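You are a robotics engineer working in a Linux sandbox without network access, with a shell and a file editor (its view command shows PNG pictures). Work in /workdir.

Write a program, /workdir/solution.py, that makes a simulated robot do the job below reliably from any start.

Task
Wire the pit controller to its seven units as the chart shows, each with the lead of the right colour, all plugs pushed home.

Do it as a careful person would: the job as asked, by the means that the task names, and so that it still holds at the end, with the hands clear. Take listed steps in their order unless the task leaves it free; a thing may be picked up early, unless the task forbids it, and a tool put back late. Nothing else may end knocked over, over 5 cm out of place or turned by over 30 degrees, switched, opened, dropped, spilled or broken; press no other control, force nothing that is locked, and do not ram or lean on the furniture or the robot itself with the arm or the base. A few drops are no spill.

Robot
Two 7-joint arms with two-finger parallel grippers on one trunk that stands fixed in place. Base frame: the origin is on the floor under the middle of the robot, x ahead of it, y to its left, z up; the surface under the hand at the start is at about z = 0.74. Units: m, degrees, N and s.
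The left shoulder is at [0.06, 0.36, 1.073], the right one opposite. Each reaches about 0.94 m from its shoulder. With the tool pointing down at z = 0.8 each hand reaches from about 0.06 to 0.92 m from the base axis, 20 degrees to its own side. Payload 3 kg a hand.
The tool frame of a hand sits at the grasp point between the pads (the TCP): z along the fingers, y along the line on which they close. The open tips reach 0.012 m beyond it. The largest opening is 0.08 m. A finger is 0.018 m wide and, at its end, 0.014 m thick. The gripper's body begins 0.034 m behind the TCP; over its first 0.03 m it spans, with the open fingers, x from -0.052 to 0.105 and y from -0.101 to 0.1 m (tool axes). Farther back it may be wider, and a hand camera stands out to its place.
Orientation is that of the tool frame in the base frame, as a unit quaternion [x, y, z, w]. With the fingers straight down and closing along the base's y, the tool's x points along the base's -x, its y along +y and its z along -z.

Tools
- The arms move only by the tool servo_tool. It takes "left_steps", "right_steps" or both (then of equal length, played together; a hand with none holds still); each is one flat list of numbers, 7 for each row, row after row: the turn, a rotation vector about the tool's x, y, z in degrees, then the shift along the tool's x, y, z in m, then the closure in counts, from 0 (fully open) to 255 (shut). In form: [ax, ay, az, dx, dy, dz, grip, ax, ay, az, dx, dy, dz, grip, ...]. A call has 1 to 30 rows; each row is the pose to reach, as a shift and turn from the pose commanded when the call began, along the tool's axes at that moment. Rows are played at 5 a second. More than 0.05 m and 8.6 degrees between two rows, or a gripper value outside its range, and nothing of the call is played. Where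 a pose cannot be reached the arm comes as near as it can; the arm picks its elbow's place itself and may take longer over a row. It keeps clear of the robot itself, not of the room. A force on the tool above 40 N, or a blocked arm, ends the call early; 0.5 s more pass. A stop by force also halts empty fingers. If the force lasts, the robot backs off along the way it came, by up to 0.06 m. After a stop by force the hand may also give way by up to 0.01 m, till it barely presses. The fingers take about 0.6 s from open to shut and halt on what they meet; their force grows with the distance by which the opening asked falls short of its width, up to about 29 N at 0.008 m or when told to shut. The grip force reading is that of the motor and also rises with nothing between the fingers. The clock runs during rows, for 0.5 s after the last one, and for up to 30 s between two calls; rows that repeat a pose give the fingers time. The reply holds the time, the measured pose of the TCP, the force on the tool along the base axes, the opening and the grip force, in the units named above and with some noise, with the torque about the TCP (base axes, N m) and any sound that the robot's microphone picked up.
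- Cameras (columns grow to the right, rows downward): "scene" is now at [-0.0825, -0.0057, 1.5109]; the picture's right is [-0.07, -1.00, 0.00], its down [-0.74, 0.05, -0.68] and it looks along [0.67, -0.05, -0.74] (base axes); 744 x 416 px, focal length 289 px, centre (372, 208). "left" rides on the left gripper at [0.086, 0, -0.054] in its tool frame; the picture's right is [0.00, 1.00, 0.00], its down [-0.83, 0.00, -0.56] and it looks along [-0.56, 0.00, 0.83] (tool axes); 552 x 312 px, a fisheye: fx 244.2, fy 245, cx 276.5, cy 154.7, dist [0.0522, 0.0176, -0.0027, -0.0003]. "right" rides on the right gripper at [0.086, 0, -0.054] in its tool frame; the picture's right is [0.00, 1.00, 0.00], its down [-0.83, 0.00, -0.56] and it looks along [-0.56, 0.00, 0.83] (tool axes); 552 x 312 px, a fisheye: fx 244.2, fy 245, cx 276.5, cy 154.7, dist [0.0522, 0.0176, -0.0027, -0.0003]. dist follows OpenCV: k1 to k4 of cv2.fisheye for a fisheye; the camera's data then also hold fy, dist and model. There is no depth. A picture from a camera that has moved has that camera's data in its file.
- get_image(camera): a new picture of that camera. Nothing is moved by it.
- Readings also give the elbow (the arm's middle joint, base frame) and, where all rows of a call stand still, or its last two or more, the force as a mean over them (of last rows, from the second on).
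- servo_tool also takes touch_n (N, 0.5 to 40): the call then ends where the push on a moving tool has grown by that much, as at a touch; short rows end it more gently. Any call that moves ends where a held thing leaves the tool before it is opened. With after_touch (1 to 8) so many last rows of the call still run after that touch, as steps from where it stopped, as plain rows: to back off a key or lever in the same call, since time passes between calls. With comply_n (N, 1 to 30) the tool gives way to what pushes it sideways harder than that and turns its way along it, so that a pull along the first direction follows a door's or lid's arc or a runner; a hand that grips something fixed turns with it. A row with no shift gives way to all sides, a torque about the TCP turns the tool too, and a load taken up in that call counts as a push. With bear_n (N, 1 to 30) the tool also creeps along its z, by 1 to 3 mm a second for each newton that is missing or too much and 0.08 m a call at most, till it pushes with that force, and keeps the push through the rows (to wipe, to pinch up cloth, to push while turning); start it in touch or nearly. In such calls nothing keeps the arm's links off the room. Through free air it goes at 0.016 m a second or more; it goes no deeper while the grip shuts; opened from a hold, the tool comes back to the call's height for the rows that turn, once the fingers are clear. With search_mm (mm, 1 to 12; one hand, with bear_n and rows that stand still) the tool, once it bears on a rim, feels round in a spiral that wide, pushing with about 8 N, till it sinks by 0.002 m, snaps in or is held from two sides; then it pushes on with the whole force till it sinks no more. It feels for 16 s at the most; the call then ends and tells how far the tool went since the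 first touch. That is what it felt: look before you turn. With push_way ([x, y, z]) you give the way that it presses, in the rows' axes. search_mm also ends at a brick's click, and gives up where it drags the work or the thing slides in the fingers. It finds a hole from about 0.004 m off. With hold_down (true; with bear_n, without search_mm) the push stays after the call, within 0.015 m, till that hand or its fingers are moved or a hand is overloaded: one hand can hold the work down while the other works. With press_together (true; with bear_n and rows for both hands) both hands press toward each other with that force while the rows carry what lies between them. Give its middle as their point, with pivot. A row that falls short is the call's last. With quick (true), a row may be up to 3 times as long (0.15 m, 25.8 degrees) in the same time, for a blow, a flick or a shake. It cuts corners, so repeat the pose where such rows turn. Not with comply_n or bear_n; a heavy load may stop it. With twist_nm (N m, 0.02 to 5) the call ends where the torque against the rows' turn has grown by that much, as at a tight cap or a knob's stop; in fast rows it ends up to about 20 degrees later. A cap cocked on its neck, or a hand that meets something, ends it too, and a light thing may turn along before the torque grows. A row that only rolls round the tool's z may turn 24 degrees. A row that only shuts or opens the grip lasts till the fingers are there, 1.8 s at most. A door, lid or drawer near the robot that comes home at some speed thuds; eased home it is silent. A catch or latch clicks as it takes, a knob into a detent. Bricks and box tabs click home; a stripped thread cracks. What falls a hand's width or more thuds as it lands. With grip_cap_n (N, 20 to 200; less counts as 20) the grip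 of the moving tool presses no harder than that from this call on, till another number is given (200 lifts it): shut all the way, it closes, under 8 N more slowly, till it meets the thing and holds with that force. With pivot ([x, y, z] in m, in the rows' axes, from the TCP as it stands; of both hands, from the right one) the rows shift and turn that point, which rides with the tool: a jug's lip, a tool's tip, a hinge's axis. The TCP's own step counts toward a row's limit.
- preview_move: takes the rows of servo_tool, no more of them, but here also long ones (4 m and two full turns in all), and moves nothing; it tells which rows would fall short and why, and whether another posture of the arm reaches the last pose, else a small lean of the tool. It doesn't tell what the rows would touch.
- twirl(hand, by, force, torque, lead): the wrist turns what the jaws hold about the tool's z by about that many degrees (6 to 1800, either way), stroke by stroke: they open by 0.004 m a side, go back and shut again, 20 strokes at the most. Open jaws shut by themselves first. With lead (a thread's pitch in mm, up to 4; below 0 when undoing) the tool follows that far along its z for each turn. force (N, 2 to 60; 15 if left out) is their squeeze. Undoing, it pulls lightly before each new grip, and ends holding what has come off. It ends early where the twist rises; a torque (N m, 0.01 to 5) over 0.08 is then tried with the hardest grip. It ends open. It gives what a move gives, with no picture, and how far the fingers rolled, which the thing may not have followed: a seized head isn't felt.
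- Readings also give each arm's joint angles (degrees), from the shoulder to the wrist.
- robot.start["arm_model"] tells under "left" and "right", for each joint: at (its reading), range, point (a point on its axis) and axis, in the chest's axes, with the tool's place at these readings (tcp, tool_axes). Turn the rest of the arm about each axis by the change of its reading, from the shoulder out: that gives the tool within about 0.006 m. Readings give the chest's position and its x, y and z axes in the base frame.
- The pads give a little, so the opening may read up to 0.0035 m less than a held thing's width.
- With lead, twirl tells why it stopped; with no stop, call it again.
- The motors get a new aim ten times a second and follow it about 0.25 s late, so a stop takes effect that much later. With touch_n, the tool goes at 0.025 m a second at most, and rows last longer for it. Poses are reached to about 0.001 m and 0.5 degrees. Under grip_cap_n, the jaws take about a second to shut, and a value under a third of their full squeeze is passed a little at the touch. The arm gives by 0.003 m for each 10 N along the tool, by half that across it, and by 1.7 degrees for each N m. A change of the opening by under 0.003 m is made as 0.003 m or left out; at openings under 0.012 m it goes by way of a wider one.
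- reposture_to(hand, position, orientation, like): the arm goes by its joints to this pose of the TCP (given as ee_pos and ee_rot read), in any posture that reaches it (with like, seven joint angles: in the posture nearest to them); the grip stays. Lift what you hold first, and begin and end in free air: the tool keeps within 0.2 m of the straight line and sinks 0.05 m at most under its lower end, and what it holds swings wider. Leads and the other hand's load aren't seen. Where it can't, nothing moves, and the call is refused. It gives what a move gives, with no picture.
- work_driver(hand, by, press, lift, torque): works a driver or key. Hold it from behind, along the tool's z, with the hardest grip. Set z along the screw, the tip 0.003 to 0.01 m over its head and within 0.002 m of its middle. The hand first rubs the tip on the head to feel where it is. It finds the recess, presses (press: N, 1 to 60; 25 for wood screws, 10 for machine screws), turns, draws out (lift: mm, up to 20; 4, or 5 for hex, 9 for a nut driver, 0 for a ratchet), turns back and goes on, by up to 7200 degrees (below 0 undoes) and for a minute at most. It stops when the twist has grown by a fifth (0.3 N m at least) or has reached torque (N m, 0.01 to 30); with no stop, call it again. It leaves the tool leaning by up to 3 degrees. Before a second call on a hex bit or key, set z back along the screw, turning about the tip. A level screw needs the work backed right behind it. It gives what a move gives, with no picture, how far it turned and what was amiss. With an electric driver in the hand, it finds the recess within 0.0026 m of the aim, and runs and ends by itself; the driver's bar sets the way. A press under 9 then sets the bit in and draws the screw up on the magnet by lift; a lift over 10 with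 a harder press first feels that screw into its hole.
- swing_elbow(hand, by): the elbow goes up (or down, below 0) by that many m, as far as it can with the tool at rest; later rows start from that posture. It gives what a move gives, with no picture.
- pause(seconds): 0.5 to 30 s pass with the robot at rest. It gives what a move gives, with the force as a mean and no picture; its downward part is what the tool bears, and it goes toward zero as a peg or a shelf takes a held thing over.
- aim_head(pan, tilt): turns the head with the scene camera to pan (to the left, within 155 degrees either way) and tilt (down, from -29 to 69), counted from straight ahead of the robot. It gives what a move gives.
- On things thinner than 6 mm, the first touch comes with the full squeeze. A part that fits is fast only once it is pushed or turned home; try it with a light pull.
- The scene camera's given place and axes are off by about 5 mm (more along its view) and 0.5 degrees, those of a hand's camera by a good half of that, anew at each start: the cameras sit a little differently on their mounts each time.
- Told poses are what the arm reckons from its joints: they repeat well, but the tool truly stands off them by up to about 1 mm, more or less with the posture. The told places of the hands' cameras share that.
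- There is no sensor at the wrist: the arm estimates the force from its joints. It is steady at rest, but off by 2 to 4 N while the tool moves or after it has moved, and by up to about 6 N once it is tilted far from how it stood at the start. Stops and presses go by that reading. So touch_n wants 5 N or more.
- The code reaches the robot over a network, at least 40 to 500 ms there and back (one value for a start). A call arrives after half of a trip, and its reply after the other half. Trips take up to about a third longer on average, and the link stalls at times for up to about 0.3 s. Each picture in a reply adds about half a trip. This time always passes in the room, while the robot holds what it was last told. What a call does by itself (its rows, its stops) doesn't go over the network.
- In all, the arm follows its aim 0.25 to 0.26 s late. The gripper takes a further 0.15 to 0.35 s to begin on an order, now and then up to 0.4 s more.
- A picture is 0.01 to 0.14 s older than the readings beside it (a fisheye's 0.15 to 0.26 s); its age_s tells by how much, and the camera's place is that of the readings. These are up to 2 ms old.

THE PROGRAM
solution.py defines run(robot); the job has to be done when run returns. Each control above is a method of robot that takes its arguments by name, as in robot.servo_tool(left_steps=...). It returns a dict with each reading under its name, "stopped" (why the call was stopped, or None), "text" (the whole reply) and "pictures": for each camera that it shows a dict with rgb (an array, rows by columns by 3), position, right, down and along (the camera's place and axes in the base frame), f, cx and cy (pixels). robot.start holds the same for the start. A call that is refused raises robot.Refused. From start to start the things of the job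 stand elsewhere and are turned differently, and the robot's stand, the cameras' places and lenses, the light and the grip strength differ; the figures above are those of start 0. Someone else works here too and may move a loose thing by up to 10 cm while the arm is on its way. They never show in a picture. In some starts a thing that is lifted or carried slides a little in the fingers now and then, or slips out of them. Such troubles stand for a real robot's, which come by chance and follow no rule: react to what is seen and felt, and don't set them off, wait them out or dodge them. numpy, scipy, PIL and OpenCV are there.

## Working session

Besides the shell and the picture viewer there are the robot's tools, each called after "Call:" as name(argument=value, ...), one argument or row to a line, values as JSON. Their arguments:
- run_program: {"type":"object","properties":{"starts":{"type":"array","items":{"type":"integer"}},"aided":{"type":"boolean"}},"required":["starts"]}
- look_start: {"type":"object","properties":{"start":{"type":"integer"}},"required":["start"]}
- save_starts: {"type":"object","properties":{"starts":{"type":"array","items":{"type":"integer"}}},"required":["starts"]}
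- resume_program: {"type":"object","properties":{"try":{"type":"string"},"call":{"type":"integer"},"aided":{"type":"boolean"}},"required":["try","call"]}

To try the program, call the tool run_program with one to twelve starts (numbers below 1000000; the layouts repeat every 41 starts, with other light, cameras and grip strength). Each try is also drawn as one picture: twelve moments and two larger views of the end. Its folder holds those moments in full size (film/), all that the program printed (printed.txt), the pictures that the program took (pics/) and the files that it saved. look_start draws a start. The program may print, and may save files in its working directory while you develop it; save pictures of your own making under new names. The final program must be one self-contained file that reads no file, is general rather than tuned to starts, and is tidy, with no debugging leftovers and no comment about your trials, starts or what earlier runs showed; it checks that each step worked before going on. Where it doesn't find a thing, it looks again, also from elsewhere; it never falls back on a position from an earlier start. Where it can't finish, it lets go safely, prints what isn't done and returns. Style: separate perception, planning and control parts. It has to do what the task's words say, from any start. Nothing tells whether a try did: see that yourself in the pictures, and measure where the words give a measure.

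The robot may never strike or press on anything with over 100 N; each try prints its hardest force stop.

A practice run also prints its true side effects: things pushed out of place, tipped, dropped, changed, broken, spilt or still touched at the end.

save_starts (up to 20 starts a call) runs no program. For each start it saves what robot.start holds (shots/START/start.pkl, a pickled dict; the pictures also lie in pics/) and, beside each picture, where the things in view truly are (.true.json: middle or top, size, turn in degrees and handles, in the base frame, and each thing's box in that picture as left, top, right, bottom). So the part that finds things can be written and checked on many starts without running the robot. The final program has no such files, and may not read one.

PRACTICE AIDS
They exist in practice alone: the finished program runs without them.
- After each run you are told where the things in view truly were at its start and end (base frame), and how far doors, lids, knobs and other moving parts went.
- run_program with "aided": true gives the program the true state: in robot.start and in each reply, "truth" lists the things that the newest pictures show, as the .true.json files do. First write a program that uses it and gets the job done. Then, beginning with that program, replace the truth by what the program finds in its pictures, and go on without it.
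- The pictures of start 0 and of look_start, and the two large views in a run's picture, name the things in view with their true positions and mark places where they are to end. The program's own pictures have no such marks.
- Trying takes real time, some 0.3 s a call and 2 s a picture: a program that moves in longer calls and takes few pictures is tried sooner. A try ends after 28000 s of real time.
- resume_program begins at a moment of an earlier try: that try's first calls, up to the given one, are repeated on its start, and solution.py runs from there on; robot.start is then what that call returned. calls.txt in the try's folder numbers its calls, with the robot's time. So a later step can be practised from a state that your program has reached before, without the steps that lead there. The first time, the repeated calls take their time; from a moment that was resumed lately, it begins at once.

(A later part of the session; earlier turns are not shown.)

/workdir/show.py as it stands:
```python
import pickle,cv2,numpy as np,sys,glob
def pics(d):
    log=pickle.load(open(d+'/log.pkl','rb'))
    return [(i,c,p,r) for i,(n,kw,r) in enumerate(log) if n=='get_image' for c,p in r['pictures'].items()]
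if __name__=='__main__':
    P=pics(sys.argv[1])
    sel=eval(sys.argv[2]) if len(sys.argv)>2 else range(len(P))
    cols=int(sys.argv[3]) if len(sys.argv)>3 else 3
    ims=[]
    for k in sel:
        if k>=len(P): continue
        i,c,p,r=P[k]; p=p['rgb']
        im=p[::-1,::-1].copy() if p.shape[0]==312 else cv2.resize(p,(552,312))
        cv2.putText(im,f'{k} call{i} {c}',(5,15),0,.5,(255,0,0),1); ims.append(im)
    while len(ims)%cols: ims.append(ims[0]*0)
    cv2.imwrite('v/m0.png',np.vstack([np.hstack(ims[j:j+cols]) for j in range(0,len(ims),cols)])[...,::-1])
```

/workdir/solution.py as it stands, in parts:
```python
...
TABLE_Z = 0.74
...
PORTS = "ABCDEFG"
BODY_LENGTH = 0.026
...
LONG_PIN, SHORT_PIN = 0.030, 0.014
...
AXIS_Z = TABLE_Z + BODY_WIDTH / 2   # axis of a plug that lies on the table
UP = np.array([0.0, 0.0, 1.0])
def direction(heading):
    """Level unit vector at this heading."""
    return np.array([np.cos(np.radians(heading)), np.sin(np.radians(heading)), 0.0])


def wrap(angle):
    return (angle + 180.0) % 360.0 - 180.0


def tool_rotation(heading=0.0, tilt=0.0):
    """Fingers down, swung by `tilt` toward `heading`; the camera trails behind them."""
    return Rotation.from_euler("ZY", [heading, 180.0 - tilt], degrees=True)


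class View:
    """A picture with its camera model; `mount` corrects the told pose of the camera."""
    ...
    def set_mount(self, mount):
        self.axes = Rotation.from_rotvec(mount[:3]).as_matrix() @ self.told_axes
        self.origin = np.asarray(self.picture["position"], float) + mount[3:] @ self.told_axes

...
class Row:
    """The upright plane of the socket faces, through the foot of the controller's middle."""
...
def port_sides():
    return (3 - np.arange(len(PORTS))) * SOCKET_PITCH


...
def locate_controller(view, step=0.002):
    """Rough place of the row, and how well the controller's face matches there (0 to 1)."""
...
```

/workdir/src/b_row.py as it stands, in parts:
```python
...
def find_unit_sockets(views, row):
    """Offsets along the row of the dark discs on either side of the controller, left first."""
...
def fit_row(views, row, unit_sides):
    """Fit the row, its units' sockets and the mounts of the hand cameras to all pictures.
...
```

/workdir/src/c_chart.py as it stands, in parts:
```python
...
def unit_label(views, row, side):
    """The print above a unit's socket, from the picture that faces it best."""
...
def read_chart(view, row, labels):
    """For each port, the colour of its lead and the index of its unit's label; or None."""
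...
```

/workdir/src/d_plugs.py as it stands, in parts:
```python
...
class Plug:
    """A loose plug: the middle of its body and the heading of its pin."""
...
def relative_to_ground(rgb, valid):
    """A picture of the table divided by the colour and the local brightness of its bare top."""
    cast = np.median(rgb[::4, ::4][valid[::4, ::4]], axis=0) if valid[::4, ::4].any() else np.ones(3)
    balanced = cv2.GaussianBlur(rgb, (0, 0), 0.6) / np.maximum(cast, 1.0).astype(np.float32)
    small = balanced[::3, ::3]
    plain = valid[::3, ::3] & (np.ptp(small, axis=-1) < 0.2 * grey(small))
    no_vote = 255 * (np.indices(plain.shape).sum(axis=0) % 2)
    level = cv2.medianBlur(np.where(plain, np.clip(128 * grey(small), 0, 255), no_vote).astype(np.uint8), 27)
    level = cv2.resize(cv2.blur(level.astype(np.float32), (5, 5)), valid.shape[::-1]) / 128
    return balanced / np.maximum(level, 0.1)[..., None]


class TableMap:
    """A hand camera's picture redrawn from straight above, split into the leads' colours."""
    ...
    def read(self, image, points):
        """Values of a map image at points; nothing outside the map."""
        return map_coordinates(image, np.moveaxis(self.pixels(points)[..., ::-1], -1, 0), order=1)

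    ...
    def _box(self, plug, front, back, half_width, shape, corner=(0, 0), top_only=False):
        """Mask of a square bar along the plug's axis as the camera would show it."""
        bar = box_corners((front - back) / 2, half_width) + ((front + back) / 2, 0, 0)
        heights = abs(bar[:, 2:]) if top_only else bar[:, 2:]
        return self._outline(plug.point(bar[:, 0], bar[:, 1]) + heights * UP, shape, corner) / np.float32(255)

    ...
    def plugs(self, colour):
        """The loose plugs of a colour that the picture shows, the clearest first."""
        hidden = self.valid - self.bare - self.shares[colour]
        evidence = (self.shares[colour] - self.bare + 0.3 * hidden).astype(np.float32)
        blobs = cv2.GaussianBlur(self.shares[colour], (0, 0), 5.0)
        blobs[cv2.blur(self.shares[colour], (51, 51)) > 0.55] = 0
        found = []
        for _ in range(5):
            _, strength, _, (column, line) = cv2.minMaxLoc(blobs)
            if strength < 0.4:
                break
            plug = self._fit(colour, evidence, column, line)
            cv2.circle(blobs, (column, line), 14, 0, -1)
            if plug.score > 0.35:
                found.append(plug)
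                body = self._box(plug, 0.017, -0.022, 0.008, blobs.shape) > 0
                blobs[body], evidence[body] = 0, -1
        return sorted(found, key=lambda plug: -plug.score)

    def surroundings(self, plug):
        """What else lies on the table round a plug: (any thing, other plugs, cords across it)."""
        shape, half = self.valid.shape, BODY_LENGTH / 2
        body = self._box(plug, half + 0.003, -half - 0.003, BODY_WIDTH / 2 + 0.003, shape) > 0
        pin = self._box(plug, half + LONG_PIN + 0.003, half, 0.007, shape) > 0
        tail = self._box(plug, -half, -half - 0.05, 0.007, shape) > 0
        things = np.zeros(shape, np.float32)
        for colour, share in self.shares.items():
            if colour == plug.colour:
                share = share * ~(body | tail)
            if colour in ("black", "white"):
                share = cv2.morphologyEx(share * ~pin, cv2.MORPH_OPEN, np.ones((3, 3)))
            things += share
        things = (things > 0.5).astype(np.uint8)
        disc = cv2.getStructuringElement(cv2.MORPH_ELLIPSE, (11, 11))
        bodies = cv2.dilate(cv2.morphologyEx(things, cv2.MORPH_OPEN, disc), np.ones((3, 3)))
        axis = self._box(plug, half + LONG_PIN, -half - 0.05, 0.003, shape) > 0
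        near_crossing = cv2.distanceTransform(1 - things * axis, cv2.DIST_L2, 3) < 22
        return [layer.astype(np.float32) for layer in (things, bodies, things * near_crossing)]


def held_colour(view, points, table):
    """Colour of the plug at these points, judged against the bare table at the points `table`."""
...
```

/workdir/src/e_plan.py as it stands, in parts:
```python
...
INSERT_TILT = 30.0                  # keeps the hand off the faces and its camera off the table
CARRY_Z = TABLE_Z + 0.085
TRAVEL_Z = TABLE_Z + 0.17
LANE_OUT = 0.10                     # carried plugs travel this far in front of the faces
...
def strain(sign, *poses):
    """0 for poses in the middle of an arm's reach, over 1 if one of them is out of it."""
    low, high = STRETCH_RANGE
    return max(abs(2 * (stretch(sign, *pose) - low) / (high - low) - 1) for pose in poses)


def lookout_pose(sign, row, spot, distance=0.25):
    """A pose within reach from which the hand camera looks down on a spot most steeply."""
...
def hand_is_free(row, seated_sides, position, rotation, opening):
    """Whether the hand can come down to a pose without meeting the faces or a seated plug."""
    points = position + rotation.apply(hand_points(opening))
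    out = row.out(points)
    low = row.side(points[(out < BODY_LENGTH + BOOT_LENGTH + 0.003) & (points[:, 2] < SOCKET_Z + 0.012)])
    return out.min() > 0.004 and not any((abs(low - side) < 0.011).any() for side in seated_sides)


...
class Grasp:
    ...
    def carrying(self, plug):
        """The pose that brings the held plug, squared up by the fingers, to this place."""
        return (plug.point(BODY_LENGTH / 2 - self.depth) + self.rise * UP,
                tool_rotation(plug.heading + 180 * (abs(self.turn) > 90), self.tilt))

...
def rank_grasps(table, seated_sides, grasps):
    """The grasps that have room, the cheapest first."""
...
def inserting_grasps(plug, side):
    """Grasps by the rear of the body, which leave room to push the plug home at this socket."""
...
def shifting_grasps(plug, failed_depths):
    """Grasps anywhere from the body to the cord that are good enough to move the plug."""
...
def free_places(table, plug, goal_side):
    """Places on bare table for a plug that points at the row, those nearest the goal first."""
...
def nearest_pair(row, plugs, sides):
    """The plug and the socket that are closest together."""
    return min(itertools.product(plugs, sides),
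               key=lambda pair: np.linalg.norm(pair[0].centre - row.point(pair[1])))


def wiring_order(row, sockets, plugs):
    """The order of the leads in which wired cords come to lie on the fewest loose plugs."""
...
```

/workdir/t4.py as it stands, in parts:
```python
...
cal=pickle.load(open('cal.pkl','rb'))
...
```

View /workdir/v/m0.png

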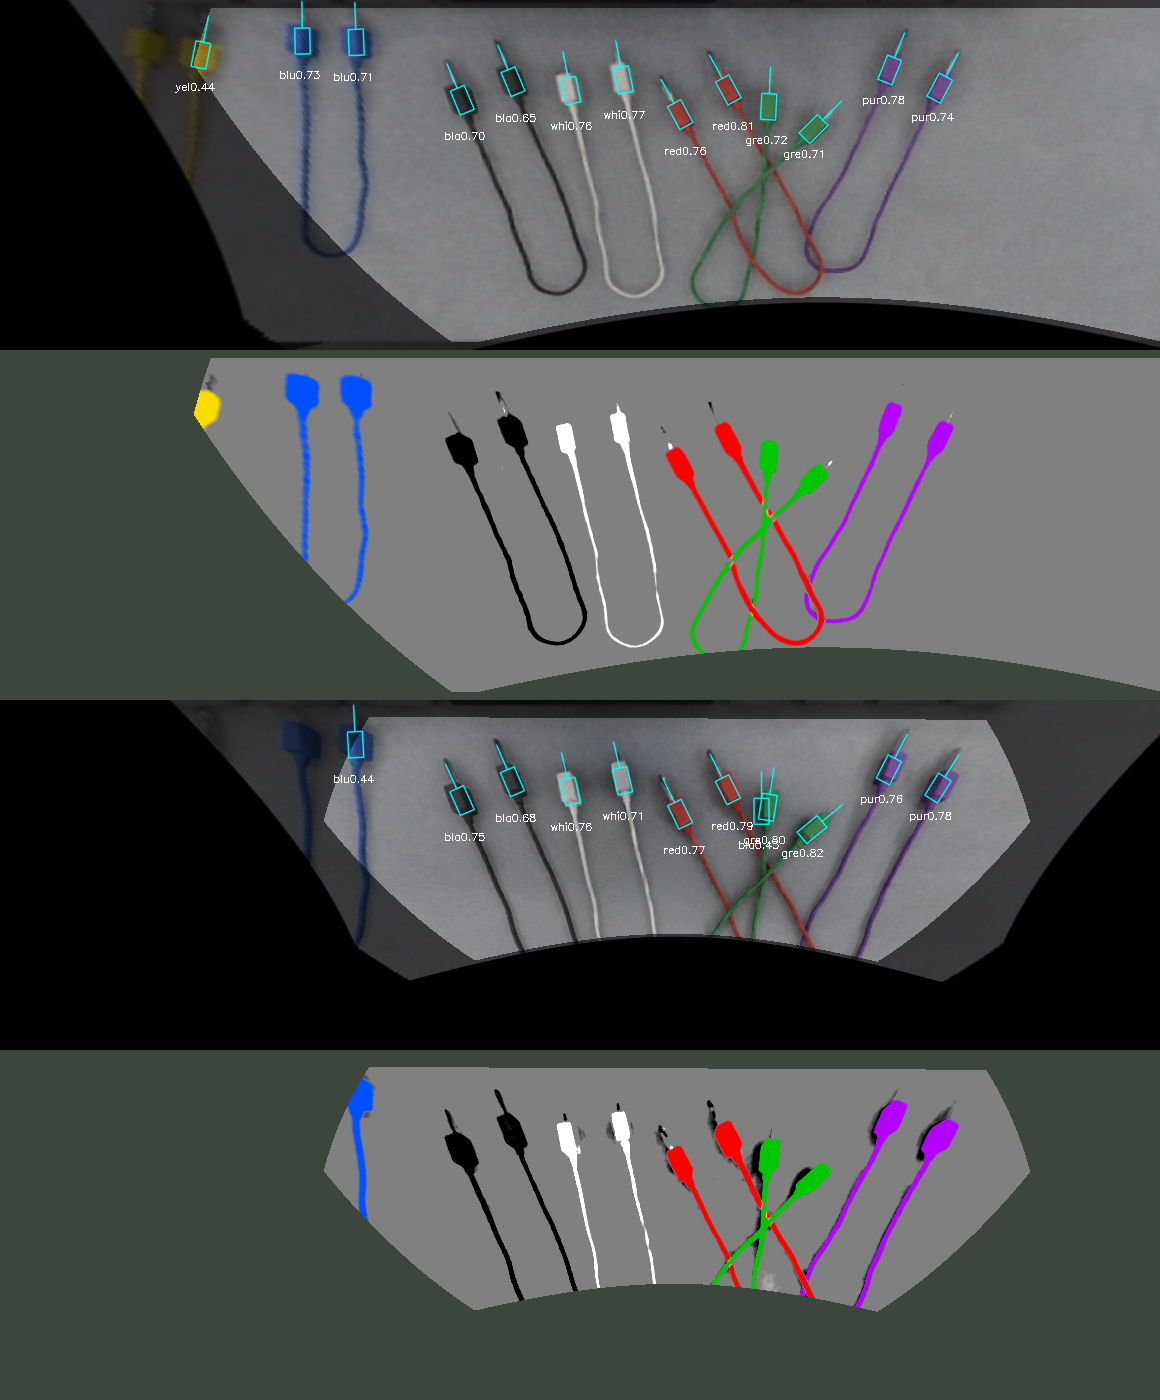

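```bash
cd /workdir && python3 - <<'EOF'
s=open('src/d_plugs.py').read()
s=s.replace('''        hidden = self.valid - self.bare - self.shares[colour]
        evidence = (self.shares[colour] - self.bare + 0.3 * hidden).astype(np.float32)
''','''        hidden = self.valid - self.bare - self.shares[colour]
        other_bodies = sum(self.bodies[other] for other in COLOURS if other != colour)
        evidence = (self.shares[colour] - self.bare + 0.3 * hidden - 1.3 * other_bodies).astype(np.float32)
''')
s=s.replace('''.astype(np.float32)

    def pixels(''','''.astype(np.float32)
        disc = cv2.getStructuringElement(cv2.MORPH_ELLIPSE, (13, 13))
        self.bodies = {colour: cv2.morphologyEx(share, cv2.MORPH_OPEN, disc)
                       for colour, share in self.shares.items()}

    def pixels(''')
a=s.index('        things = np.zeros(shape, np.float32)'); b=s.index('        axis = self._box(')
s=s[:a]+'''        things = np.zeros(shape, np.float32)
        for colour, share in self.shares.items():
            if colour == plug.colour:
                share = share * ~(body | tail)
            if colour in ("black", "white"):
                share = cv2.morphologyEx(share * ~pin, cv2.MORPH_OPEN, np.ones((3, 3)))
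            things += share
        things = (things > 0.5).astype(np.uint8)
        bodies = cv2.dilate((sum(self.bodies.values()) > 0.5) * things, np.ones((5, 5)))
'''+s[b:]
open('src/d_plugs.py','w').write(s)
EOF
cat > src/f_arm.py <<'EOF'
# =============================================================================
# Control: one arm
# =============================================================================

MAX_OPENING = 0.08
ROWS_PER_CALL = 30


@dataclass
class Waypoint:
    """A pose of the TCP, the opening on the way there, and the longest step per row."""

    position: np.ndarray
    rotation: Rotation
    opening: float = None
    step: float = 0.045
    rest: int = 0           # rows to stand still on arrival


class Arm:
    """Drives one arm along poses given in the base frame and keeps its latest readings."""

    def __init__(self, robot, name):
        self.robot, self.name = robot, name
        self.sign = 1 if name == "left" else -1
        self.mount = np.zeros(6)
        self.opening = MAX_OPENING
        self.sounds = ""
        self.parked = False
        self._read(robot.start)
        self.home_joints = self.joints
        self._aim_here()

    def _read(self, reply):
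        self.position = np.array(reply[f"{self.name}_ee_pos"], float)
        self.rotation = Rotation.from_quat(reply[f"{self.name}_ee_rot"])
        self.joints = np.array(reply[f"{self.name}_joint angles"], float)
        self.width = reply[f"{self.name}_gripper_width"]
        self.stopped = reply.get("stopped")
        self.sounds += str(reply.get("heard") or "")

    def _aim_here(self):
        self.aim, self.aim_rotation = self.position, self.rotation

    def _steps(self, poses):
        """Poses as rows: turns and shifts from the commanded pose, in its axes."""
        back = self.aim_rotation.inv()
        rows = [[*(back * rotation).as_rotvec(degrees=True), *back.apply(position - self.aim),
                 255 * (1 - opening / MAX_OPENING)] for position, rotation, opening in poses]
        return {f"{self.name}_steps": [float(v) for row in rows for v in row]}

    def _interpolate(self, waypoints):
        position, rotation, opening = self.aim, self.aim_rotation, self.opening
        poses = []
        for point in waypoints:
            shift = point.position - position
            turn = (rotation.inv() * point.rotation).as_rotvec()
            opening = opening if point.opening is None else point.opening
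            count = int(np.ceil(max(1, np.linalg.norm(shift) / point.step,
                                    np.degrees(np.linalg.norm(turn)) / 7.5)))
            poses += [(position + shift * part, rotation * Rotation.from_rotvec(turn * part), opening)
                      for part in np.arange(1, count + 1) / count]
            poses += poses[-1:] * point.rest
            position, rotation = point.position, point.rotation
        return poses

    def move(self, *waypoints, **options):
        """Go through the waypoints; tells whether the arm got there without a stop."""
        poses = self._interpolate(waypoints)
        self.parked = False
        for first in range(0, len(poses), ROWS_PER_CALL):
            part = poses[first:first + ROWS_PER_CALL]
            self._read(self.robot.servo_tool(**self._steps(part), **options))
            self.aim, self.aim_rotation, self.opening = part[-1]
            if self.stopped:
                self._aim_here()
                return False
        miss = np.linalg.norm(self.position - self.aim)
        twist = np.degrees((self.rotation.inv() * self.aim_rotation).magnitude())
        if miss > 0.012 or twist > 4:
            return False
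        if miss > 0.0013:
            self.aim = self.position
        if twist > 0.6:
            self.aim_rotation = self.rotation
        return True

    def shift(self, offset, opening=None, step=0.045, **options):
        return self.move(Waypoint(self.aim + offset, self.aim_rotation, opening, step), **options)

    def grip(self, opening):
        """Open or shut the fingers on the spot and wait for them."""
        self.move(Waypoint(self.aim, self.aim_rotation, opening, rest=2))

    def feel_in(self, way, force, search_mm):
        """Press along a direction, feeling round for a hole, and push home."""
        way = [float(v) for v in self.aim_rotation.inv().apply(way)]
        self.move(Waypoint(self.aim, self.aim_rotation, rest=4), bear_n=force, search_mm=search_mm, push_way=way)
        self._aim_here()

    def can_follow(self, poses):
        steps = self._steps([(*pose, self.opening) for pose in poses])
        return "every row is in reach" in self.robot.preview_move(**steps)["text"]

    def park(self):
        """Stand aside, hand open and high, with the arm in its usual posture."""
        if self.parked:
            return
        place, rotation = np.array([0.45, self.sign * 0.50, TABLE_Z + 0.33]), tool_rotation()
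        self.move(Waypoint(np.r_[self.aim[:2], max(self.aim[2], TRAVEL_Z)], self.aim_rotation),
                  Waypoint(place, rotation, MAX_OPENING))
        if abs(self.joints - self.home_joints)[[0, 2, 4]].max() > 60:
            try:
                self._read(self.robot.reposture_to(
                    hand=self.name, position=place.tolist(), orientation=rotation.as_quat().tolist(),
                    like=self.home_joints.tolist()))
                self._aim_here()
            except self.robot.Refused:
                pass
        self.parked = True

    def look(self):
        reply = self.robot.get_image(camera=self.name)
        return View(reply["pictures"][self.name], self.mount)


EOF
cat > src/g_job.py <<'EOF'
# =============================================================================
# Control: looking over the bench
# =============================================================================

class JobFailed(Exception):
    pass


@dataclass
class Bench:
    """What is known of the work: the row, each lead's two sockets, and where its plugs are."""

    row: Row
    sockets: dict           # colour -> sides of its two sockets
    names: dict             # side -> what to call that socket
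    loose: dict             # colour -> loose plugs as last seen
    seated: dict            # side -> colour of the plug that is home there

    def open_sockets(self, colour):
        return [side for side in self.sockets[colour] if side not in self.seated]


def find_row(robot):
    """Rough place of the controller, from the head camera."""
    pan, tilt = robot.start["head pan, tilt"]
    for turn in (None, (0, 45), (pan + 20, tilt), (pan - 20, tilt), (0, 30)):
        if turn:
            robot.aim_head(pan=turn[0], tilt=turn[1])
        row, score = locate_controller(View(robot.get_image(camera="scene")["pictures"]["scene"]))
        if score > 0.55:
            return row
    raise JobFailed("the controller was not found")


def survey(robot, arms, offset):
    """Measure the row and the cameras, read the chart and find the plugs; None if that fails."""
    row = find_row(robot)
    poses = ((0.25, 0.15, 0.32, 0, -10), (0.30, 0.09, 0.12, 0, 30), (0.22, 0.13, 0.12, -35, 15),
             (0.10, 0.13, 0.16, 0, -5), (0.06, 0.09, 0.12, 0, 30), (0.05, 0.13, 0.12, 30, 15),
             (0.06, 0.04, 0.46, 0, 20))
    views = {}
    for arm in arms:
        views[arm.name] = []
        for side, out, height, heading, tilt in poses:
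            arm.move(Waypoint(row.point(arm.sign * (side + offset), out + abs(offset), TABLE_Z + height),
                              tool_rotation(arm.sign * heading, tilt), rest=1))
            views[arm.name].append(arm.look())
        arm.park()
    overviews, unit_views, _, _, port_views, _, chart_views = zip(*views.values())
    row, _ = max((locate_controller(view, near=row) for view in port_views), key=lambda found: found[1])
    unit_sides = find_unit_sockets(unit_views, row)
    if len(unit_sides) != len(PORTS):
        return None
    row, unit_sides, mounts, errors = fit_row({name: seen[1:-1] for name, seen in views.items()}, row, unit_sides)
    if any(len(error) < 30 or np.median(abs(error)) > 1.0 for error in errors.values()):
        return None
    for arm in arms:
        arm.mount = mounts[arm.name]
        for view in views[arm.name]:
            view.set_mount(arm.mount)
    labels = [unit_label(unit_views + port_views, row, side) for side in unit_sides]
    chart = next(filter(None, (read_chart(view, row, labels) for view in chart_views)), None)
    if chart is None:
        return None
    bench = Bench(row, {}, {}, {}, {})
    tables = [TableMap(view, row) for view in overviews]
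    for port, port_side, (colour, unit) in zip(PORTS, port_sides(), chart):
        bench.sockets[colour] = (port_side, unit_sides[unit])
        bench.names.update({port_side: f"port {port}", unit_sides[unit]: f"the unit for port {port}"})
        bench.loose[colour] = max((table.plugs(colour)[:2] for table in tables),
                                  key=lambda plugs: sum(plug.score for plug in plugs))
    return bench


# =============================================================================
# Control: moving plugs
# =============================================================================

TOUCH_N = 6
SNAG_N = 10
PUSH_N = 24


class Wirer:
    """Takes the loose plugs to their sockets, with one arm at work at a time."""

    def __init__(self, arms, bench):
        self.arms, self.bench, self.row = arms, bench, bench.row

    def _call_up(self, arm):
        for other in self.arms:
            if other is not arm:
                other.park()

    def _rise(self, arm):
        """Waypoint straight above the hand from which it can travel over the table."""
        return Waypoint(np.r_[arm.aim[:2], max(arm.aim[2], TRAVEL_Z - 0.03)], arm.aim_rotation)

    def _arms_for(self, spot, side):
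        """The arms in the order of their fitness to take a plug at a spot toward a socket."""
        rotation = tool_rotation(self.row.heading, INSERT_TILT)
        taking, inserting = (spot, rotation), (self.row.point(side, BODY_LENGTH), rotation)

        def unfitness(arm):
            both = strain(arm.sign, taking, inserting)
            return both - 0.2 * (not arm.parked) * (both < 0.8) if both < 1 else 1 + strain(arm.sign, taking)

        return sorted(self.arms, key=unfitness)

    def _look_down(self, arm, spot):
        self._call_up(arm)
        arm.move(self._rise(arm), Waypoint(*lookout_pose(arm.sign, self.row, spot), MAX_OPENING, rest=1))
        return TableMap(arm.look(), self.row, self.bench.seated)

    def _find(self, colour):
        """Look for the lead's next plug till it is seen from close above.

        Returns the arms that could take it, the map, the plug and the socket for it; or None.
        """
        sides = self.bench.open_sockets(colour)
        elsewhere = [self.row.point(side, out, AXIS_Z) for out in (0.1, 0.24)
                     for side in sorted((0.4, 0.2, 0.0, -0.2, -0.4), key=lambda s: abs(s - sides[0]))]
        for _ in range(len(elsewhere) + 4):
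            if self.bench.loose[colour]:
                expected, side = nearest_pair(self.row, self.bench.loose[colour], sides)
                spot = expected.centre
            elif elsewhere:
                spot, side = elsewhere.pop(0), sides[0]
            else:
                break
            table = self._look_down(self._arms_for(spot, side)[0], spot)
            self.bench.loose[colour] = table.plugs(colour)[:len(sides)]
            if self.bench.loose[colour]:
                plug, side = nearest_pair(self.row, self.bench.loose[colour], sides)
                if np.linalg.norm(plug.centre - spot) < 0.06:
                    return self._arms_for(plug.centre, side), table, plug, side
        return None

    def _first_in_reach(self, arms, grasps, goals, previews=6):
        """The first grasp, arm and goal (of `goals(grasp)`) that can be followed through."""
        for grasp in grasps:
            for arm in arms:
                for goal in goals(grasp):
                    if strain(arm.sign, grasp.pose, goal) > 1:
                        continue
                    above = [(np.r_[position[:2], TRAVEL_Z - 0.03], rotation) for position, rotation in (grasp.pose, goal)]
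                    if arm.can_follow([above[0], grasp.pose, above[0], above[1], goal]):
                        return arm, grasp, goal
                    previews -= 1
                    if previews == 0:
                        return None
                    break
        return None

    def _plan_insertion(self, arms, table, plug, side, tolerance):
        grasps = rank_grasps(table, self.bench.seated, inserting_grasps(plug, side))
        return self._first_in_reach(arms, [grasp for grasp in grasps if grasp.cost < tolerance],
                                    lambda grasp: [grasp.inserting(self.row, side, 0.0)])

    def _resting_poses(self, grasp, places):
        """Poses that lay the plug down at the places, pointing at the row as far as the wrist allows."""
        flipped = abs(grasp.turn) > 90
        for place in places:
            if flipped:
                turned = -np.sign(wrap(grasp.plug.heading + grasp.turn - self.row.heading) or 1.0)
                place = Plug(place.colour, place.centre, self.row.heading + 180 - turned * 95)
            pose = grasp.carrying(place)
            if hand_is_free(self.row, self.bench.seated, *pose, grasp.opening):
                yield pose

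    def _plan_shift(self, arms, table, plug, side, failed_depths):
        grasps = rank_grasps(table, self.bench.seated, shifting_grasps(plug, failed_depths))
        places = self._places(arms[0], table, plug, side)
        return self._first_in_reach(arms, grasps, lambda grasp: self._resting_poses(grasp, places), 16)

    def _places(self, arm, table, plug, side):
        """Free places from which a plug can be taken to its socket, the best first."""
        rotation = tool_rotation(self.row.heading, INSERT_TILT)
        inserter = min(self.arms, key=lambda a: strain(a.sign, (self.row.point(side, BODY_LENGTH), rotation)))
        goal = next((s for s in np.linspace(self.row.side(plug.centre), side, 30)
                     if strain(inserter.sign, (self.row.point(s, 0.13, AXIS_Z), rotation)) < 0.7), side)
        return [place for place in free_places(table, plug, goal)
                if strain(inserter.sign, (place.centre, rotation)) < 0.9
                and np.linalg.norm(place.centre - plug.centre) > 0.03][:40]

    def _pick(self, arm, grasp):
        """Close on the plug; returns how much higher than planned the hand stands, or None."""
        self._call_up(arm)
        position, rotation = grasp.pose
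        there = arm.move(self._rise(arm), Waypoint(np.r_[position[:2], TRAVEL_Z - 0.02], rotation, grasp.opening),
                         Waypoint(position + 0.04 * UP, rotation, step=0.03))
        if there:
            arm.move(Waypoint(position, rotation, step=0.005), touch_n=TOUCH_N)
        raised = arm.position[2] - position[2]
        if not there or raised > 0.005:
            return None
        arm.grip(0.0)
        return raised

    def _let_go(self, arm, opening):
        arm.grip(opening)
        arm.move(self._rise(arm))

    def _lift_off(self, arm, grasp, side):
        """Waypoints that draw the plug back from under whatever lies on it, and raise it."""
        _, rotation = grasp.pose
        heading = grasp.plug.heading + grasp.turn * (abs(grasp.turn) < 90)
        toward = np.clip(side - self.row.side(arm.aim), -0.02, 0.02) * self.row.leftward
        drawn = arm.aim - 0.02 * direction(heading) * (abs(wrap(heading - self.row.heading)) < 70) + 0.008 * UP
        lifted = np.r_[(drawn + toward)[:2], CARRY_Z]
        lifted -= max(LANE_OUT - self.row.out(lifted), 0) * self.row.inward
        return [Waypoint(drawn, rotation), Waypoint(lifted, rotation)]

    def _carry(self, arm, *waypoints):
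        """Move with a plug in hand; tells whether it got there, still held."""
        return arm.move(*waypoints, touch_n=SNAG_N) and arm.width > 0.0015

    def _holds(self, arm, grasp):
        """Whether the fingers are on the body of a plug of the right colour."""
        if not 0.0125 < arm.width < 0.0165:
            return False
        ahead = direction(self.row.heading)
        left, z = np.meshgrid(np.linspace(-0.005, 0.005, 9), np.linspace(0.001, 0.006, 5))
        back = (arm.position + (grasp.depth - BODY_LENGTH) * ahead + left[..., None] * self.row.leftward
                + (z[..., None] - grasp.rise) * UP)
        side, out = np.meshgrid(self.row.side(arm.position) + np.linspace(-0.1, 0.1, 41), np.linspace(0.02, 0.08, 13))
        return held_colour(arm.look(), back, self.row.point(side, out, TABLE_Z)) == grasp.plug.colour

    def _insert(self, arm, grasp, side):
        """Push the held plug home; tells whether it snapped in. If not, it is drawn back."""
        arm.sounds = ""
        arm.move(Waypoint(*grasp.inserting(self.row, side, -0.004), step=0.004), touch_n=5)
        arm.feel_in(self.row.inward, PUSH_N, search_mm=6)
        gap = self.row.out(arm.position) - grasp.depth
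        if "snap" in arm.sounds and gap < 0.008:
            return True
        arm.shift(-(LONG_PIN + 0.015 - gap) * self.row.inward, step=0.005)
        return False

    def _put_down(self, arm, grasp, pose):
        """Lay the held plug down at a pose, or right where the hand is if it can't get there."""
        position, rotation = pose
        above = np.r_[position[:2], CARRY_Z]
        if arm.width > 0.0015:
            if not self._carry(arm, Waypoint(np.r_[arm.aim[:2], CARRY_Z], arm.aim_rotation), Waypoint(above, rotation)):
                position, rotation = np.r_[arm.aim[:2], position[2]], arm.aim_rotation
            arm.move(Waypoint(position + 0.001 * UP, rotation, step=0.005), touch_n=TOUCH_N)
        self._note_plug_at_hand(arm, grasp)
        self._let_go(arm, grasp.opening)

    def _note_plug_at_hand(self, arm, grasp):
        others = [plug for plug in self.bench.loose[grasp.plug.colour] if plug is not grasp.plug]
        here = Plug(grasp.plug.colour, np.r_[arm.position[:2], AXIS_Z], self.row.heading)
        self.bench.loose[grasp.plug.colour] = [here] + others

    def _plug_in(self, arm, grasp, table, side):
        """Take the plug to its socket and push it home; where that fails, lay it down again."""
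        raised = self._pick(arm, grasp)
        if raised is None or not 0.0125 < arm.width < 0.0165:
            self._let_go(arm, grasp.opening)
            return False
        ready, rotation = grasp.inserting(self.row, side, LONG_PIN + 0.008)
        grasp.clearance += raised * (raised > 0.0012)
        if (self._carry(arm, *self._lift_off(arm, grasp, side),
                        Waypoint(self.row.point(side, LANE_OUT, CARRY_Z), rotation),
                        Waypoint(*grasp.inserting(self.row, side, LONG_PIN + 0.008), rest=1))
                and self._holds(arm, grasp) and self._insert(arm, grasp, side)):
            self.bench.seated[side] = grasp.plug.colour
            self.bench.loose[grasp.plug.colour] = [
                plug for plug in self.bench.loose[grasp.plug.colour] if plug is not grasp.plug]
            self._release_seated(arm)
            return True
        places = free_places(table, grasp.plug, self.row.side(arm.position))
        pose = next((pose for pose in self._resting_poses(grasp, places) if strain(arm.sign, pose) < 0.95), grasp.pose)
        self._put_down(arm, grasp, pose)
        return False

    def _release_seated(self, arm):
        arm.grip(0.024)
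        clear = arm.aim - 0.012 * self.row.inward + 0.03 * UP
        arm.move(Waypoint(clear, arm.aim_rotation, step=0.015),
                 Waypoint(clear - 0.03 * self.row.inward + 0.04 * UP, arm.aim_rotation))

    def _shift(self, arm, grasp, pose):
        """Move a plug to a better place on the table; tells whether it was caught."""
        if self._pick(arm, grasp) is None or arm.width < 0.0015:
            self._let_go(arm, grasp.opening)
            return False
        self._carry(arm, *self._lift_off(arm, grasp, self.row.side(pose[0])))
        self._put_down(arm, grasp, pose)
        return True

    def seat_next_plug(self, colour, tries=8):
        """Get one more plug of a lead home; tells whether that worked."""
        failed_depths, shifts, failed_in_place = [], 0, 0
        for _ in range(tries):
            found = self._find(colour)
            if found is None:
                return False
            arms, table, plug, side = found
            plan = failed_in_place < 2 and self._plan_insertion(arms, table, plug, side, 1.5 + 2 * shifts)
            if plan:
                if self._plug_in(plan[0], plan[1], table, side):
                    return True
                failed_in_place += 1
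                continue
            plan = self._plan_shift(arms, table, plug, side, failed_depths)
            if plan is None:
                return False
            failed_depths.append(plan[1].depth)
            if self._shift(*plan):
                shifts, failed_in_place = shifts + 1, 0
        return False


# =============================================================================
# The job
# =============================================================================

def wire_all(arms, bench):
    wirer = Wirer(arms, bench)
    order = wiring_order(bench.row, bench.sockets, bench.loose)
    for _ in range(2):
        for colour in order:
            while bench.open_sockets(colour) and wirer.seat_next_plug(colour):
                pass


def run(robot):
    arms = [Arm(robot, "left"), Arm(robot, "right")]
    for arm in arms:
        arm.park()
    bench = next(filter(None, (survey(robot, arms, offset) for offset in (0.0, 0.02, -0.02))), None)
    wire_all(arms, bench)
    for arm in arms:
        arm.park()
    print("seated", len(bench.seated))
EOF
cat > src/dbg.py <<'EOF'


import pickle as _pickle, time as _time, functools as _ft, traceback as _tb
_TR=open('trace.txt','w')
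def _fmt(v):
    if isinstance(v,Plug): return f'{v.colour}(s{_ROW[0].side(v.centre):.3f} o{_ROW[0].out(v.centre):.3f} h{v.heading:.0f} q{v.score:.2f})' if _ROW else 'plug'
    if isinstance(v,Grasp): return f'G(d{v.depth*1000:.0f} turn{v.turn:.0f} tilt{v.tilt:.0f} w{v.opening*1000:.0f} c{v.cost:.2f})'
    if isinstance(v,Arm): return v.name
    if isinstance(v,(TableMap,Waypoint,Rotation,View,Bench)) or callable(v): return '.'
    if isinstance(v,np.ndarray) and v.shape==(3,) and _ROW: return f'[s{_ROW[0].side(v):.3f} o{_ROW[0].out(v):.3f} z{v[2]:.3f}]'
    if isinstance(v,np.ndarray): return '.'
    if isinstance(v,(list,tuple)): return '('+' '.join(_fmt(x) for x in v[:7])+')'
    if isinstance(v,(float,np.floating)): return f'{v:.4f}'
    return str(v)[:60]
_ROW=[]
def _trace(owner,name):
    f=getattr(owner,name) if owner else globals()[name]
    @_ft.wraps(f)
    def g(*a,**k):
        n=len(REC.log)
        if owner is Wirer and not _ROW: _ROW.append(a[0].row)
        r=f(*a,**k)
        arm=next((x for x in a if isinstance(x,Arm)),None)
        ex=f' | w{arm.width*1000:.1f} {_fmt(arm.position)} {arm.sounds[-30:]} {str(arm.stopped)[:50] if arm.stopped else ""}' if arm else ''
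        print(f'{n}-{len(REC.log)-1} t{REC.t:.0f} {name}',' '.join(_fmt(x) for x in a[1 if owner else 0:] if _fmt(x)!='.'),'->',_fmt(r),ex,file=_TR,flush=True)
        return r
    if owner: setattr(owner,name,g)
    else: globals()[name]=g
for _n in [n for n in vars(Wirer) if not n.startswith('__') and n not in ('_call_up','_rise','_arms_for','_resting_poses','_places','_first_in_reach','_lift_off','_note_plug_at_hand','_look_down','_release_seated','_let_go')]: _trace(Wirer,_n)
for _n in ('wiring_order','survey'): _trace(None,_n)
class _Recorder:
    def __init__(self, robot):
        self._r=robot; self.start=robot.start; self.Refused=robot.Refused; self.log=[('start',{},robot.start)]; self.t=0
    def __getattr__(self,name):
        f=getattr(self._r,name)
        def call(**kw):
            try: r=f(**kw)
            except Exception as e:
                print('REFUSED',name,e,file=_TR,flush=True); raise
            self.t=r.get('time_s',self.t); self.log.append((name,kw,r)); return r
        return call
_run=run
def run(robot):
    global REC
    REC=rec=_Recorder(robot)
    try: _run(rec)
    finally:
        _pickle.dump(rec.log,open('log.pkl','wb'))
        if _ROW: _pickle.dump(((_ROW[0].x,_ROW[0].y,_ROW[0].heading),{a.name:a.mount for a in _ARMS}),open('cal.pkl','wb'))
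_ARMS=[]
_ai=Arm.__init__
def _ai2(self,*a): _ai(self,*a); _ARMS.append(self)
Arm.__init__=_ai2
EOF
cat > build.sh <<'EOF'
#!/bin/bash
cd /workdir
cat src/[a-g]_*.py > solution.py
[ "$1" = final ] || cat src/dbg.py >> solution.py
python3 -m py_compile solution.py && wc -l solution.py
EOF
chmod +x build.sh; ./build.sh
cat > t6.py <<'EOF'
from t4 import *
exec(open('src/e_plan.py').read())
for d in cal:
    P=pics(d); x,y,h,U,M=cal[d]; row=Row(x,y,h)
    T=[TableMap(View(P[k][2],M[P[k][1]]),row) for k in (1,9)]
    loose={c:max((t.plugs(c)[:2] for t in T),key=lambda p:sum(q.score for q in p)) for c in COLOURS}
    so=dict(zip('yellow black red green purple white blue'.split(),zip(port_sides(),U[[2,0,1,4,3,6,5]])))
    t0=time.time(); print(d,wiring_order(row,so,loose),round(time.time()-t0,2))
    s=''
    for c in COLOURS:
        for p in loose[c]:
            t=T[0] if row.side(p.centre)>0 else T[1]
            t0=time.time(); g=rank_grasps(t,{},inserting_grasps(p,0)); t1=time.time()
            s+=f' {c[:3]}:'+(f'{g[0].cost:.1f}/{g[0].turn}' if g else 'none')
    g=rank_grasps(t,{},shifting_grasps(p,[])); t2=time.time(); f=free_places(t,p,0.1); t3=time.time()
    print(s,round(t1-t0,2),round(t2-t1,2),round(t3-t2,2))
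EOF
python3 t6.py
```

```text
1276 solution.py
runs/009_start0 ('yellow', 'red', 'white', 'green', 'purple', 'blue', 'black') 0.02
 red:0.0/0 red:0.0/0 yel:0.0/0 yel:0.0/0 gre:0.0/0 gre:0.0/0 blu:0.0/0 blu:0.0/0 pur:0.0/0 pur:0.0/0 bla:0.0/0 bla:0.0/0 whi:0.0/0 whi:0.0/0 0.01 0.03 0.07
runs/009_start14 ('red', 'yellow', 'white', 'green', 'purple', 'blue', 'black') 0.01
 red:0.8/20 red:0.0/0 yel:0.0/0 yel:0.0/0 gre:0.4/0 gre:0.0/0 blu:0.0/0 blu:0.0/0 pur:0.0/0 pur:0.0/0 bla:0.0/0 bla:0.0/0 whi:0.0/0 whi:0.0/0 0.03 0.03 0.08
runs/009_start21 ('red', 'white', 'green', 'purple', 'blue', 'yellow', 'black') 0.01
 red:0.1/0 red:0.0/0 yel:0.0/0 yel:0.0/0 gre:0.0/0 gre:0.0/0 blu:0.0/0 blu:0.0/0 pur:0.0/0 pur:0.0/0 bla:0.0/0 bla:0.0/0 whi:0.4/-10 whi:0.0/0 0.02 0.03 0.07
runs/009_start26 ('blue', 'black', 'yellow', 'red', 'white', 'green', 'purple') 0.02
 red:0.2/0 red:0.0/0 yel:0.0/0 yel:0.0/0 gre:3.7/-20 gre:0.2/0 blu:0.0/0 blu:0.0/0 pur:0.0/0 pur:0.0/0 bla:0.0/0 bla:0.0/0 whi:0.0/0 whi:0.0/0 0.01 0.04 0.07
runs/009_start29 ('yellow', 'red', 'green', 'purple', 'white', 'blue', 'black') 0.02
 red:0.2/0 red:0.0/0 yel:0.2/0 yel:0.0/0 gre:0.3/0 gre:0.2/0 blu:0.6/-10 blu:0.0/0 pur:0.0/0 pur:0.0/0 bla:0.0/0 bla:0.1/0 whi:0.0/0 whi:0.0/0 0.01 0.04 0.08
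runs/009_start5 ('blue', 'black', 'yellow', 'red', 'white', 'green', 'purple') 0.01
 red:0.0/0 red:0.0/0 yel:0.0/0 yel:0.0/0 gre:0.0/0 gre:0.0/0 blu:0.0/0 blu:0.2/0 pur:0.0/0 pur:0.0/0 bla:0.0/0 bla:0.0/0 whi:0.0/0 whi:0.0/0 0.02 0.03 0.08
runs/009_start9 ('red', 'white', 'green', 'purple', 'blue', 'yellow', 'black') 0.01
 red:0.0/0 red:0.0/0 yel:0.0/0 yel:0.0/0 gre:0.0/0 gre:0.4/-10 blu:0.0/0 blu:0.0/0 pur:2.3/0 pur:0.0/0 bla:0.0/0 bla:0.0/0 whi:0.7/-10 whi:0.0/0 0.01 0.03 0.07
```

Call:
run_program(
  starts=[0,5,26],
  aided=true,
)

```text
start 0: the program ran to its end; ended at 862 s after 349 calls; force stops 0; side effects: none; picture: runs/010_start0/film.png
truly, at the start (base frame, m): black lead middle [0.461, 0.049, 0.743]; black plug middle [0.595, 0.079, 0.747], turned -89.0 degrees; black plug middle [0.596, 0.025, 0.747], turned -89.0 degrees; red lead middle [0.487, -0.153, 0.743]; red plug middle [0.624, -0.148, 0.747], turned -100.0 degrees; red plug middle [0.615, -0.201, 0.747], turned -100.0 degrees; yellow lead middle [0.498, 0.333, 0.743]; yellow plug middle [0.634, 0.317, 0.747], turned -108.0 degrees; yellow plug middle [0.617, 0.266, 0.747], turned -108.0 degrees; purple lead middle [0.417, -0.419, 0.743]; purple plug middle [0.549, -0.383, 0.747], turned -86.0 degrees; purple plug middle [0.553, -0.437, 0.747], turned -86.0 degrees; green lead middle [0.545, -0.294, 0.743]; green plug middle [0.67, -0.324, 0.747], turned -116.0 degrees; green plug middle [0.647, -0.372, 0.747], turned -116.0 degrees; blue lead middle [0.466, 0.23, 0.743]
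truly, at the end (base frame, m): black lead middle [0.554, -0.012, 0.752]; black plug middle [0.608, 0.089, 0.747], turned -73.0 degrees; black plug middle [0.721, -0.003, 0.78], turned -90.0 degrees; red lead middle [0.623, 0.086, 0.767]; red plug middle [0.721, -0.039, 0.78], turned -90.0 degrees; red plug middle [0.721, 0.21, 0.78], turned -90.0 degrees; yellow lead middle [0.599, 0.093, 0.759]; yellow plug middle [0.721, 0.033, 0.78], turned -90.0 degrees; yellow plug middle [0.718, 0.115, 0.78], turned -89.0 degrees; purple lead middle [0.608, -0.181, 0.762]; purple plug middle [0.721, -0.255, 0.78], turned -90.0 degrees; purple plug middle [0.721, -0.111, 0.78], turned -90.0 degrees; green lead middle [0.638, -0.207, 0.764]; green plug middle [0.713, -0.33, 0.78], turned -90.0 degrees; green plug middle [0.713, -0.075, 0.78], turned -90.0 degrees; blue lead middle [0.62, -0.295, 0.769]
seated 13

start 5: the program ran to its end; ended at 1256 s after 524 calls; force stops 2, the hardest at 40 N; side effects: none; picture: runs/010_start5/film.png
truly, at the start (base frame, m): black lead middle [0.369, 0.059, 0.743]; black plug middle [0.508, 0.066, 0.747], turned -124.0 degrees; black plug middle [0.478, 0.021, 0.747], turned -124.0 degrees; red lead middle [0.34, -0.149, 0.743]; red plug middle [0.475, -0.175, 0.747], turned -112.0 degrees; red plug middle [0.454, -0.225, 0.747], turned -112.0 degrees; yellow lead middle [0.347, 0.231, 0.743]; yellow plug middle [0.478, 0.27, 0.747], turned -85.0 degrees; yellow plug middle [0.483, 0.216, 0.747], turned -85.0 degrees; purple lead middle [0.392, -0.394, 0.744]; purple plug middle [0.519, -0.446, 0.747], turned -123.0 degrees; purple plug middle [0.488, -0.491, 0.747], turned -123.0 degrees; green lead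 middle [0.412, -0.321, 0.744]; green plug middle [0.525, -0.268, 0.747], turned -79.0 degrees; green plug middle [0.545, -0.319, 0.747], turned -78.0 degrees; blue lead middle [0.319, 0.114, 0.743]
truly, at the end (base frame, m): black lead middle [0.493, 0.154, 0.763]; black plug middle [0.571, -0.003, 0.78], turned -90.0 degrees; black plug middle [0.571, 0.31, 0.78], turned -90.0 degrees; red lead middle [0.469, 0.084, 0.774]; red plug middle [0.571, -0.039, 0.78], turned -90.0 degrees; red plug middle [0.571, 0.21, 0.78], turned -90.0 degrees; yellow lead middle [0.447, 0.081, 0.759]; yellow plug middle [0.571, 0.033, 0.78], turned -90.0 degrees; yellow plug middle [0.571, 0.115, 0.78], turned -90.0 degrees; purple lead middle [0.498, -0.238, 0.754]; purple plug middle [0.536, -0.081, 0.751], turned -12.0 degrees; purple plug middle [0.504, -0.431, 0.747], turned -169.0 degrees; green lead middle [0.486, -0.221, 0.762]; green plug middle [0.563, -0.33, 0.78], turned -91.0 degrees; green plug middle [0.563, -0.076, 0.78], turned -89.0 degrees; blue lead middle [0.484, -0.282, 0.763]
seated 12

start 26: the program ran to its end; ended at 1495 s after 694 calls; force stops 1, the hardest at 40 N; side effects: none; picture: runs/010_start26/film.png
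truly, at the start (base frame, m): black lead middle [0.537, 0.036, 0.743]; black plug middle [0.674, 0.04, 0.747], turned -100.0 degrees; black plug middle [0.665, -0.014, 0.747], turned -100.0 degrees; red lead middle [0.465, -0.238, 0.743]; red plug middle [0.599, -0.207, 0.747], turned -89.0 degrees; red plug middle [0.6, -0.261, 0.747], turned -89.0 degrees; yellow lead middle [0.493, 0.245, 0.743]; yellow plug middle [0.628, 0.227, 0.747], turned -109.0 degrees; yellow plug middle [0.611, 0.176, 0.747], turned -109.0 degrees; purple lead middle [0.55, -0.401, 0.749]; purple plug middle [0.67, -0.461, 0.747], turned -128.0 degrees; purple plug middle [0.637, -0.504, 0.747], turned -128.0 degrees; green lead middle [0.476, -0.432, 0.743]; green plug middle [0.577, -0.352, 0.747], turned -64.0 degrees; green plug middle [0.601, -0.401, 0.747], turned -64.0 degrees; blue lead middle [0.567, 0.112, 0.743]
truly, at the end (base frame, m): black lead middle [0.625, 0.095, 0.762]; black plug middle [0.721, 0.26, 0.78], turned -90.0 degrees; black plug middle [0.721, -0.053, 0.78], turned -90.0 degrees; red lead middle [0.622, 0.039, 0.773]; red plug middle [0.721, -0.089, 0.78], turned -90.0 degrees; red plug middle [0.721, 0.16, 0.78], turned -90.0 degrees; yellow lead middle [0.601, 0.036, 0.757]; yellow plug middle [0.721, -0.017, 0.78], turned -90.0 degrees; yellow plug middle [0.721, 0.065, 0.78], turned -90.0 degrees; purple lead middle [0.618, -0.242, 0.768]; purple plug middle [0.721, -0.305, 0.78], turned -90.0 degrees; purple plug middle [0.721, -0.161, 0.78], turned -89.0 degrees; green lead middle [0.511, -0.353, 0.744]; green plug middle [0.585, -0.259, 0.749], turned -53.0 degrees; green plug middle [0.573, -0.242, 0.748], turned -28.0 degrees; blue lead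 middle [0.623, -0.344, 0.773]
seated 11
```

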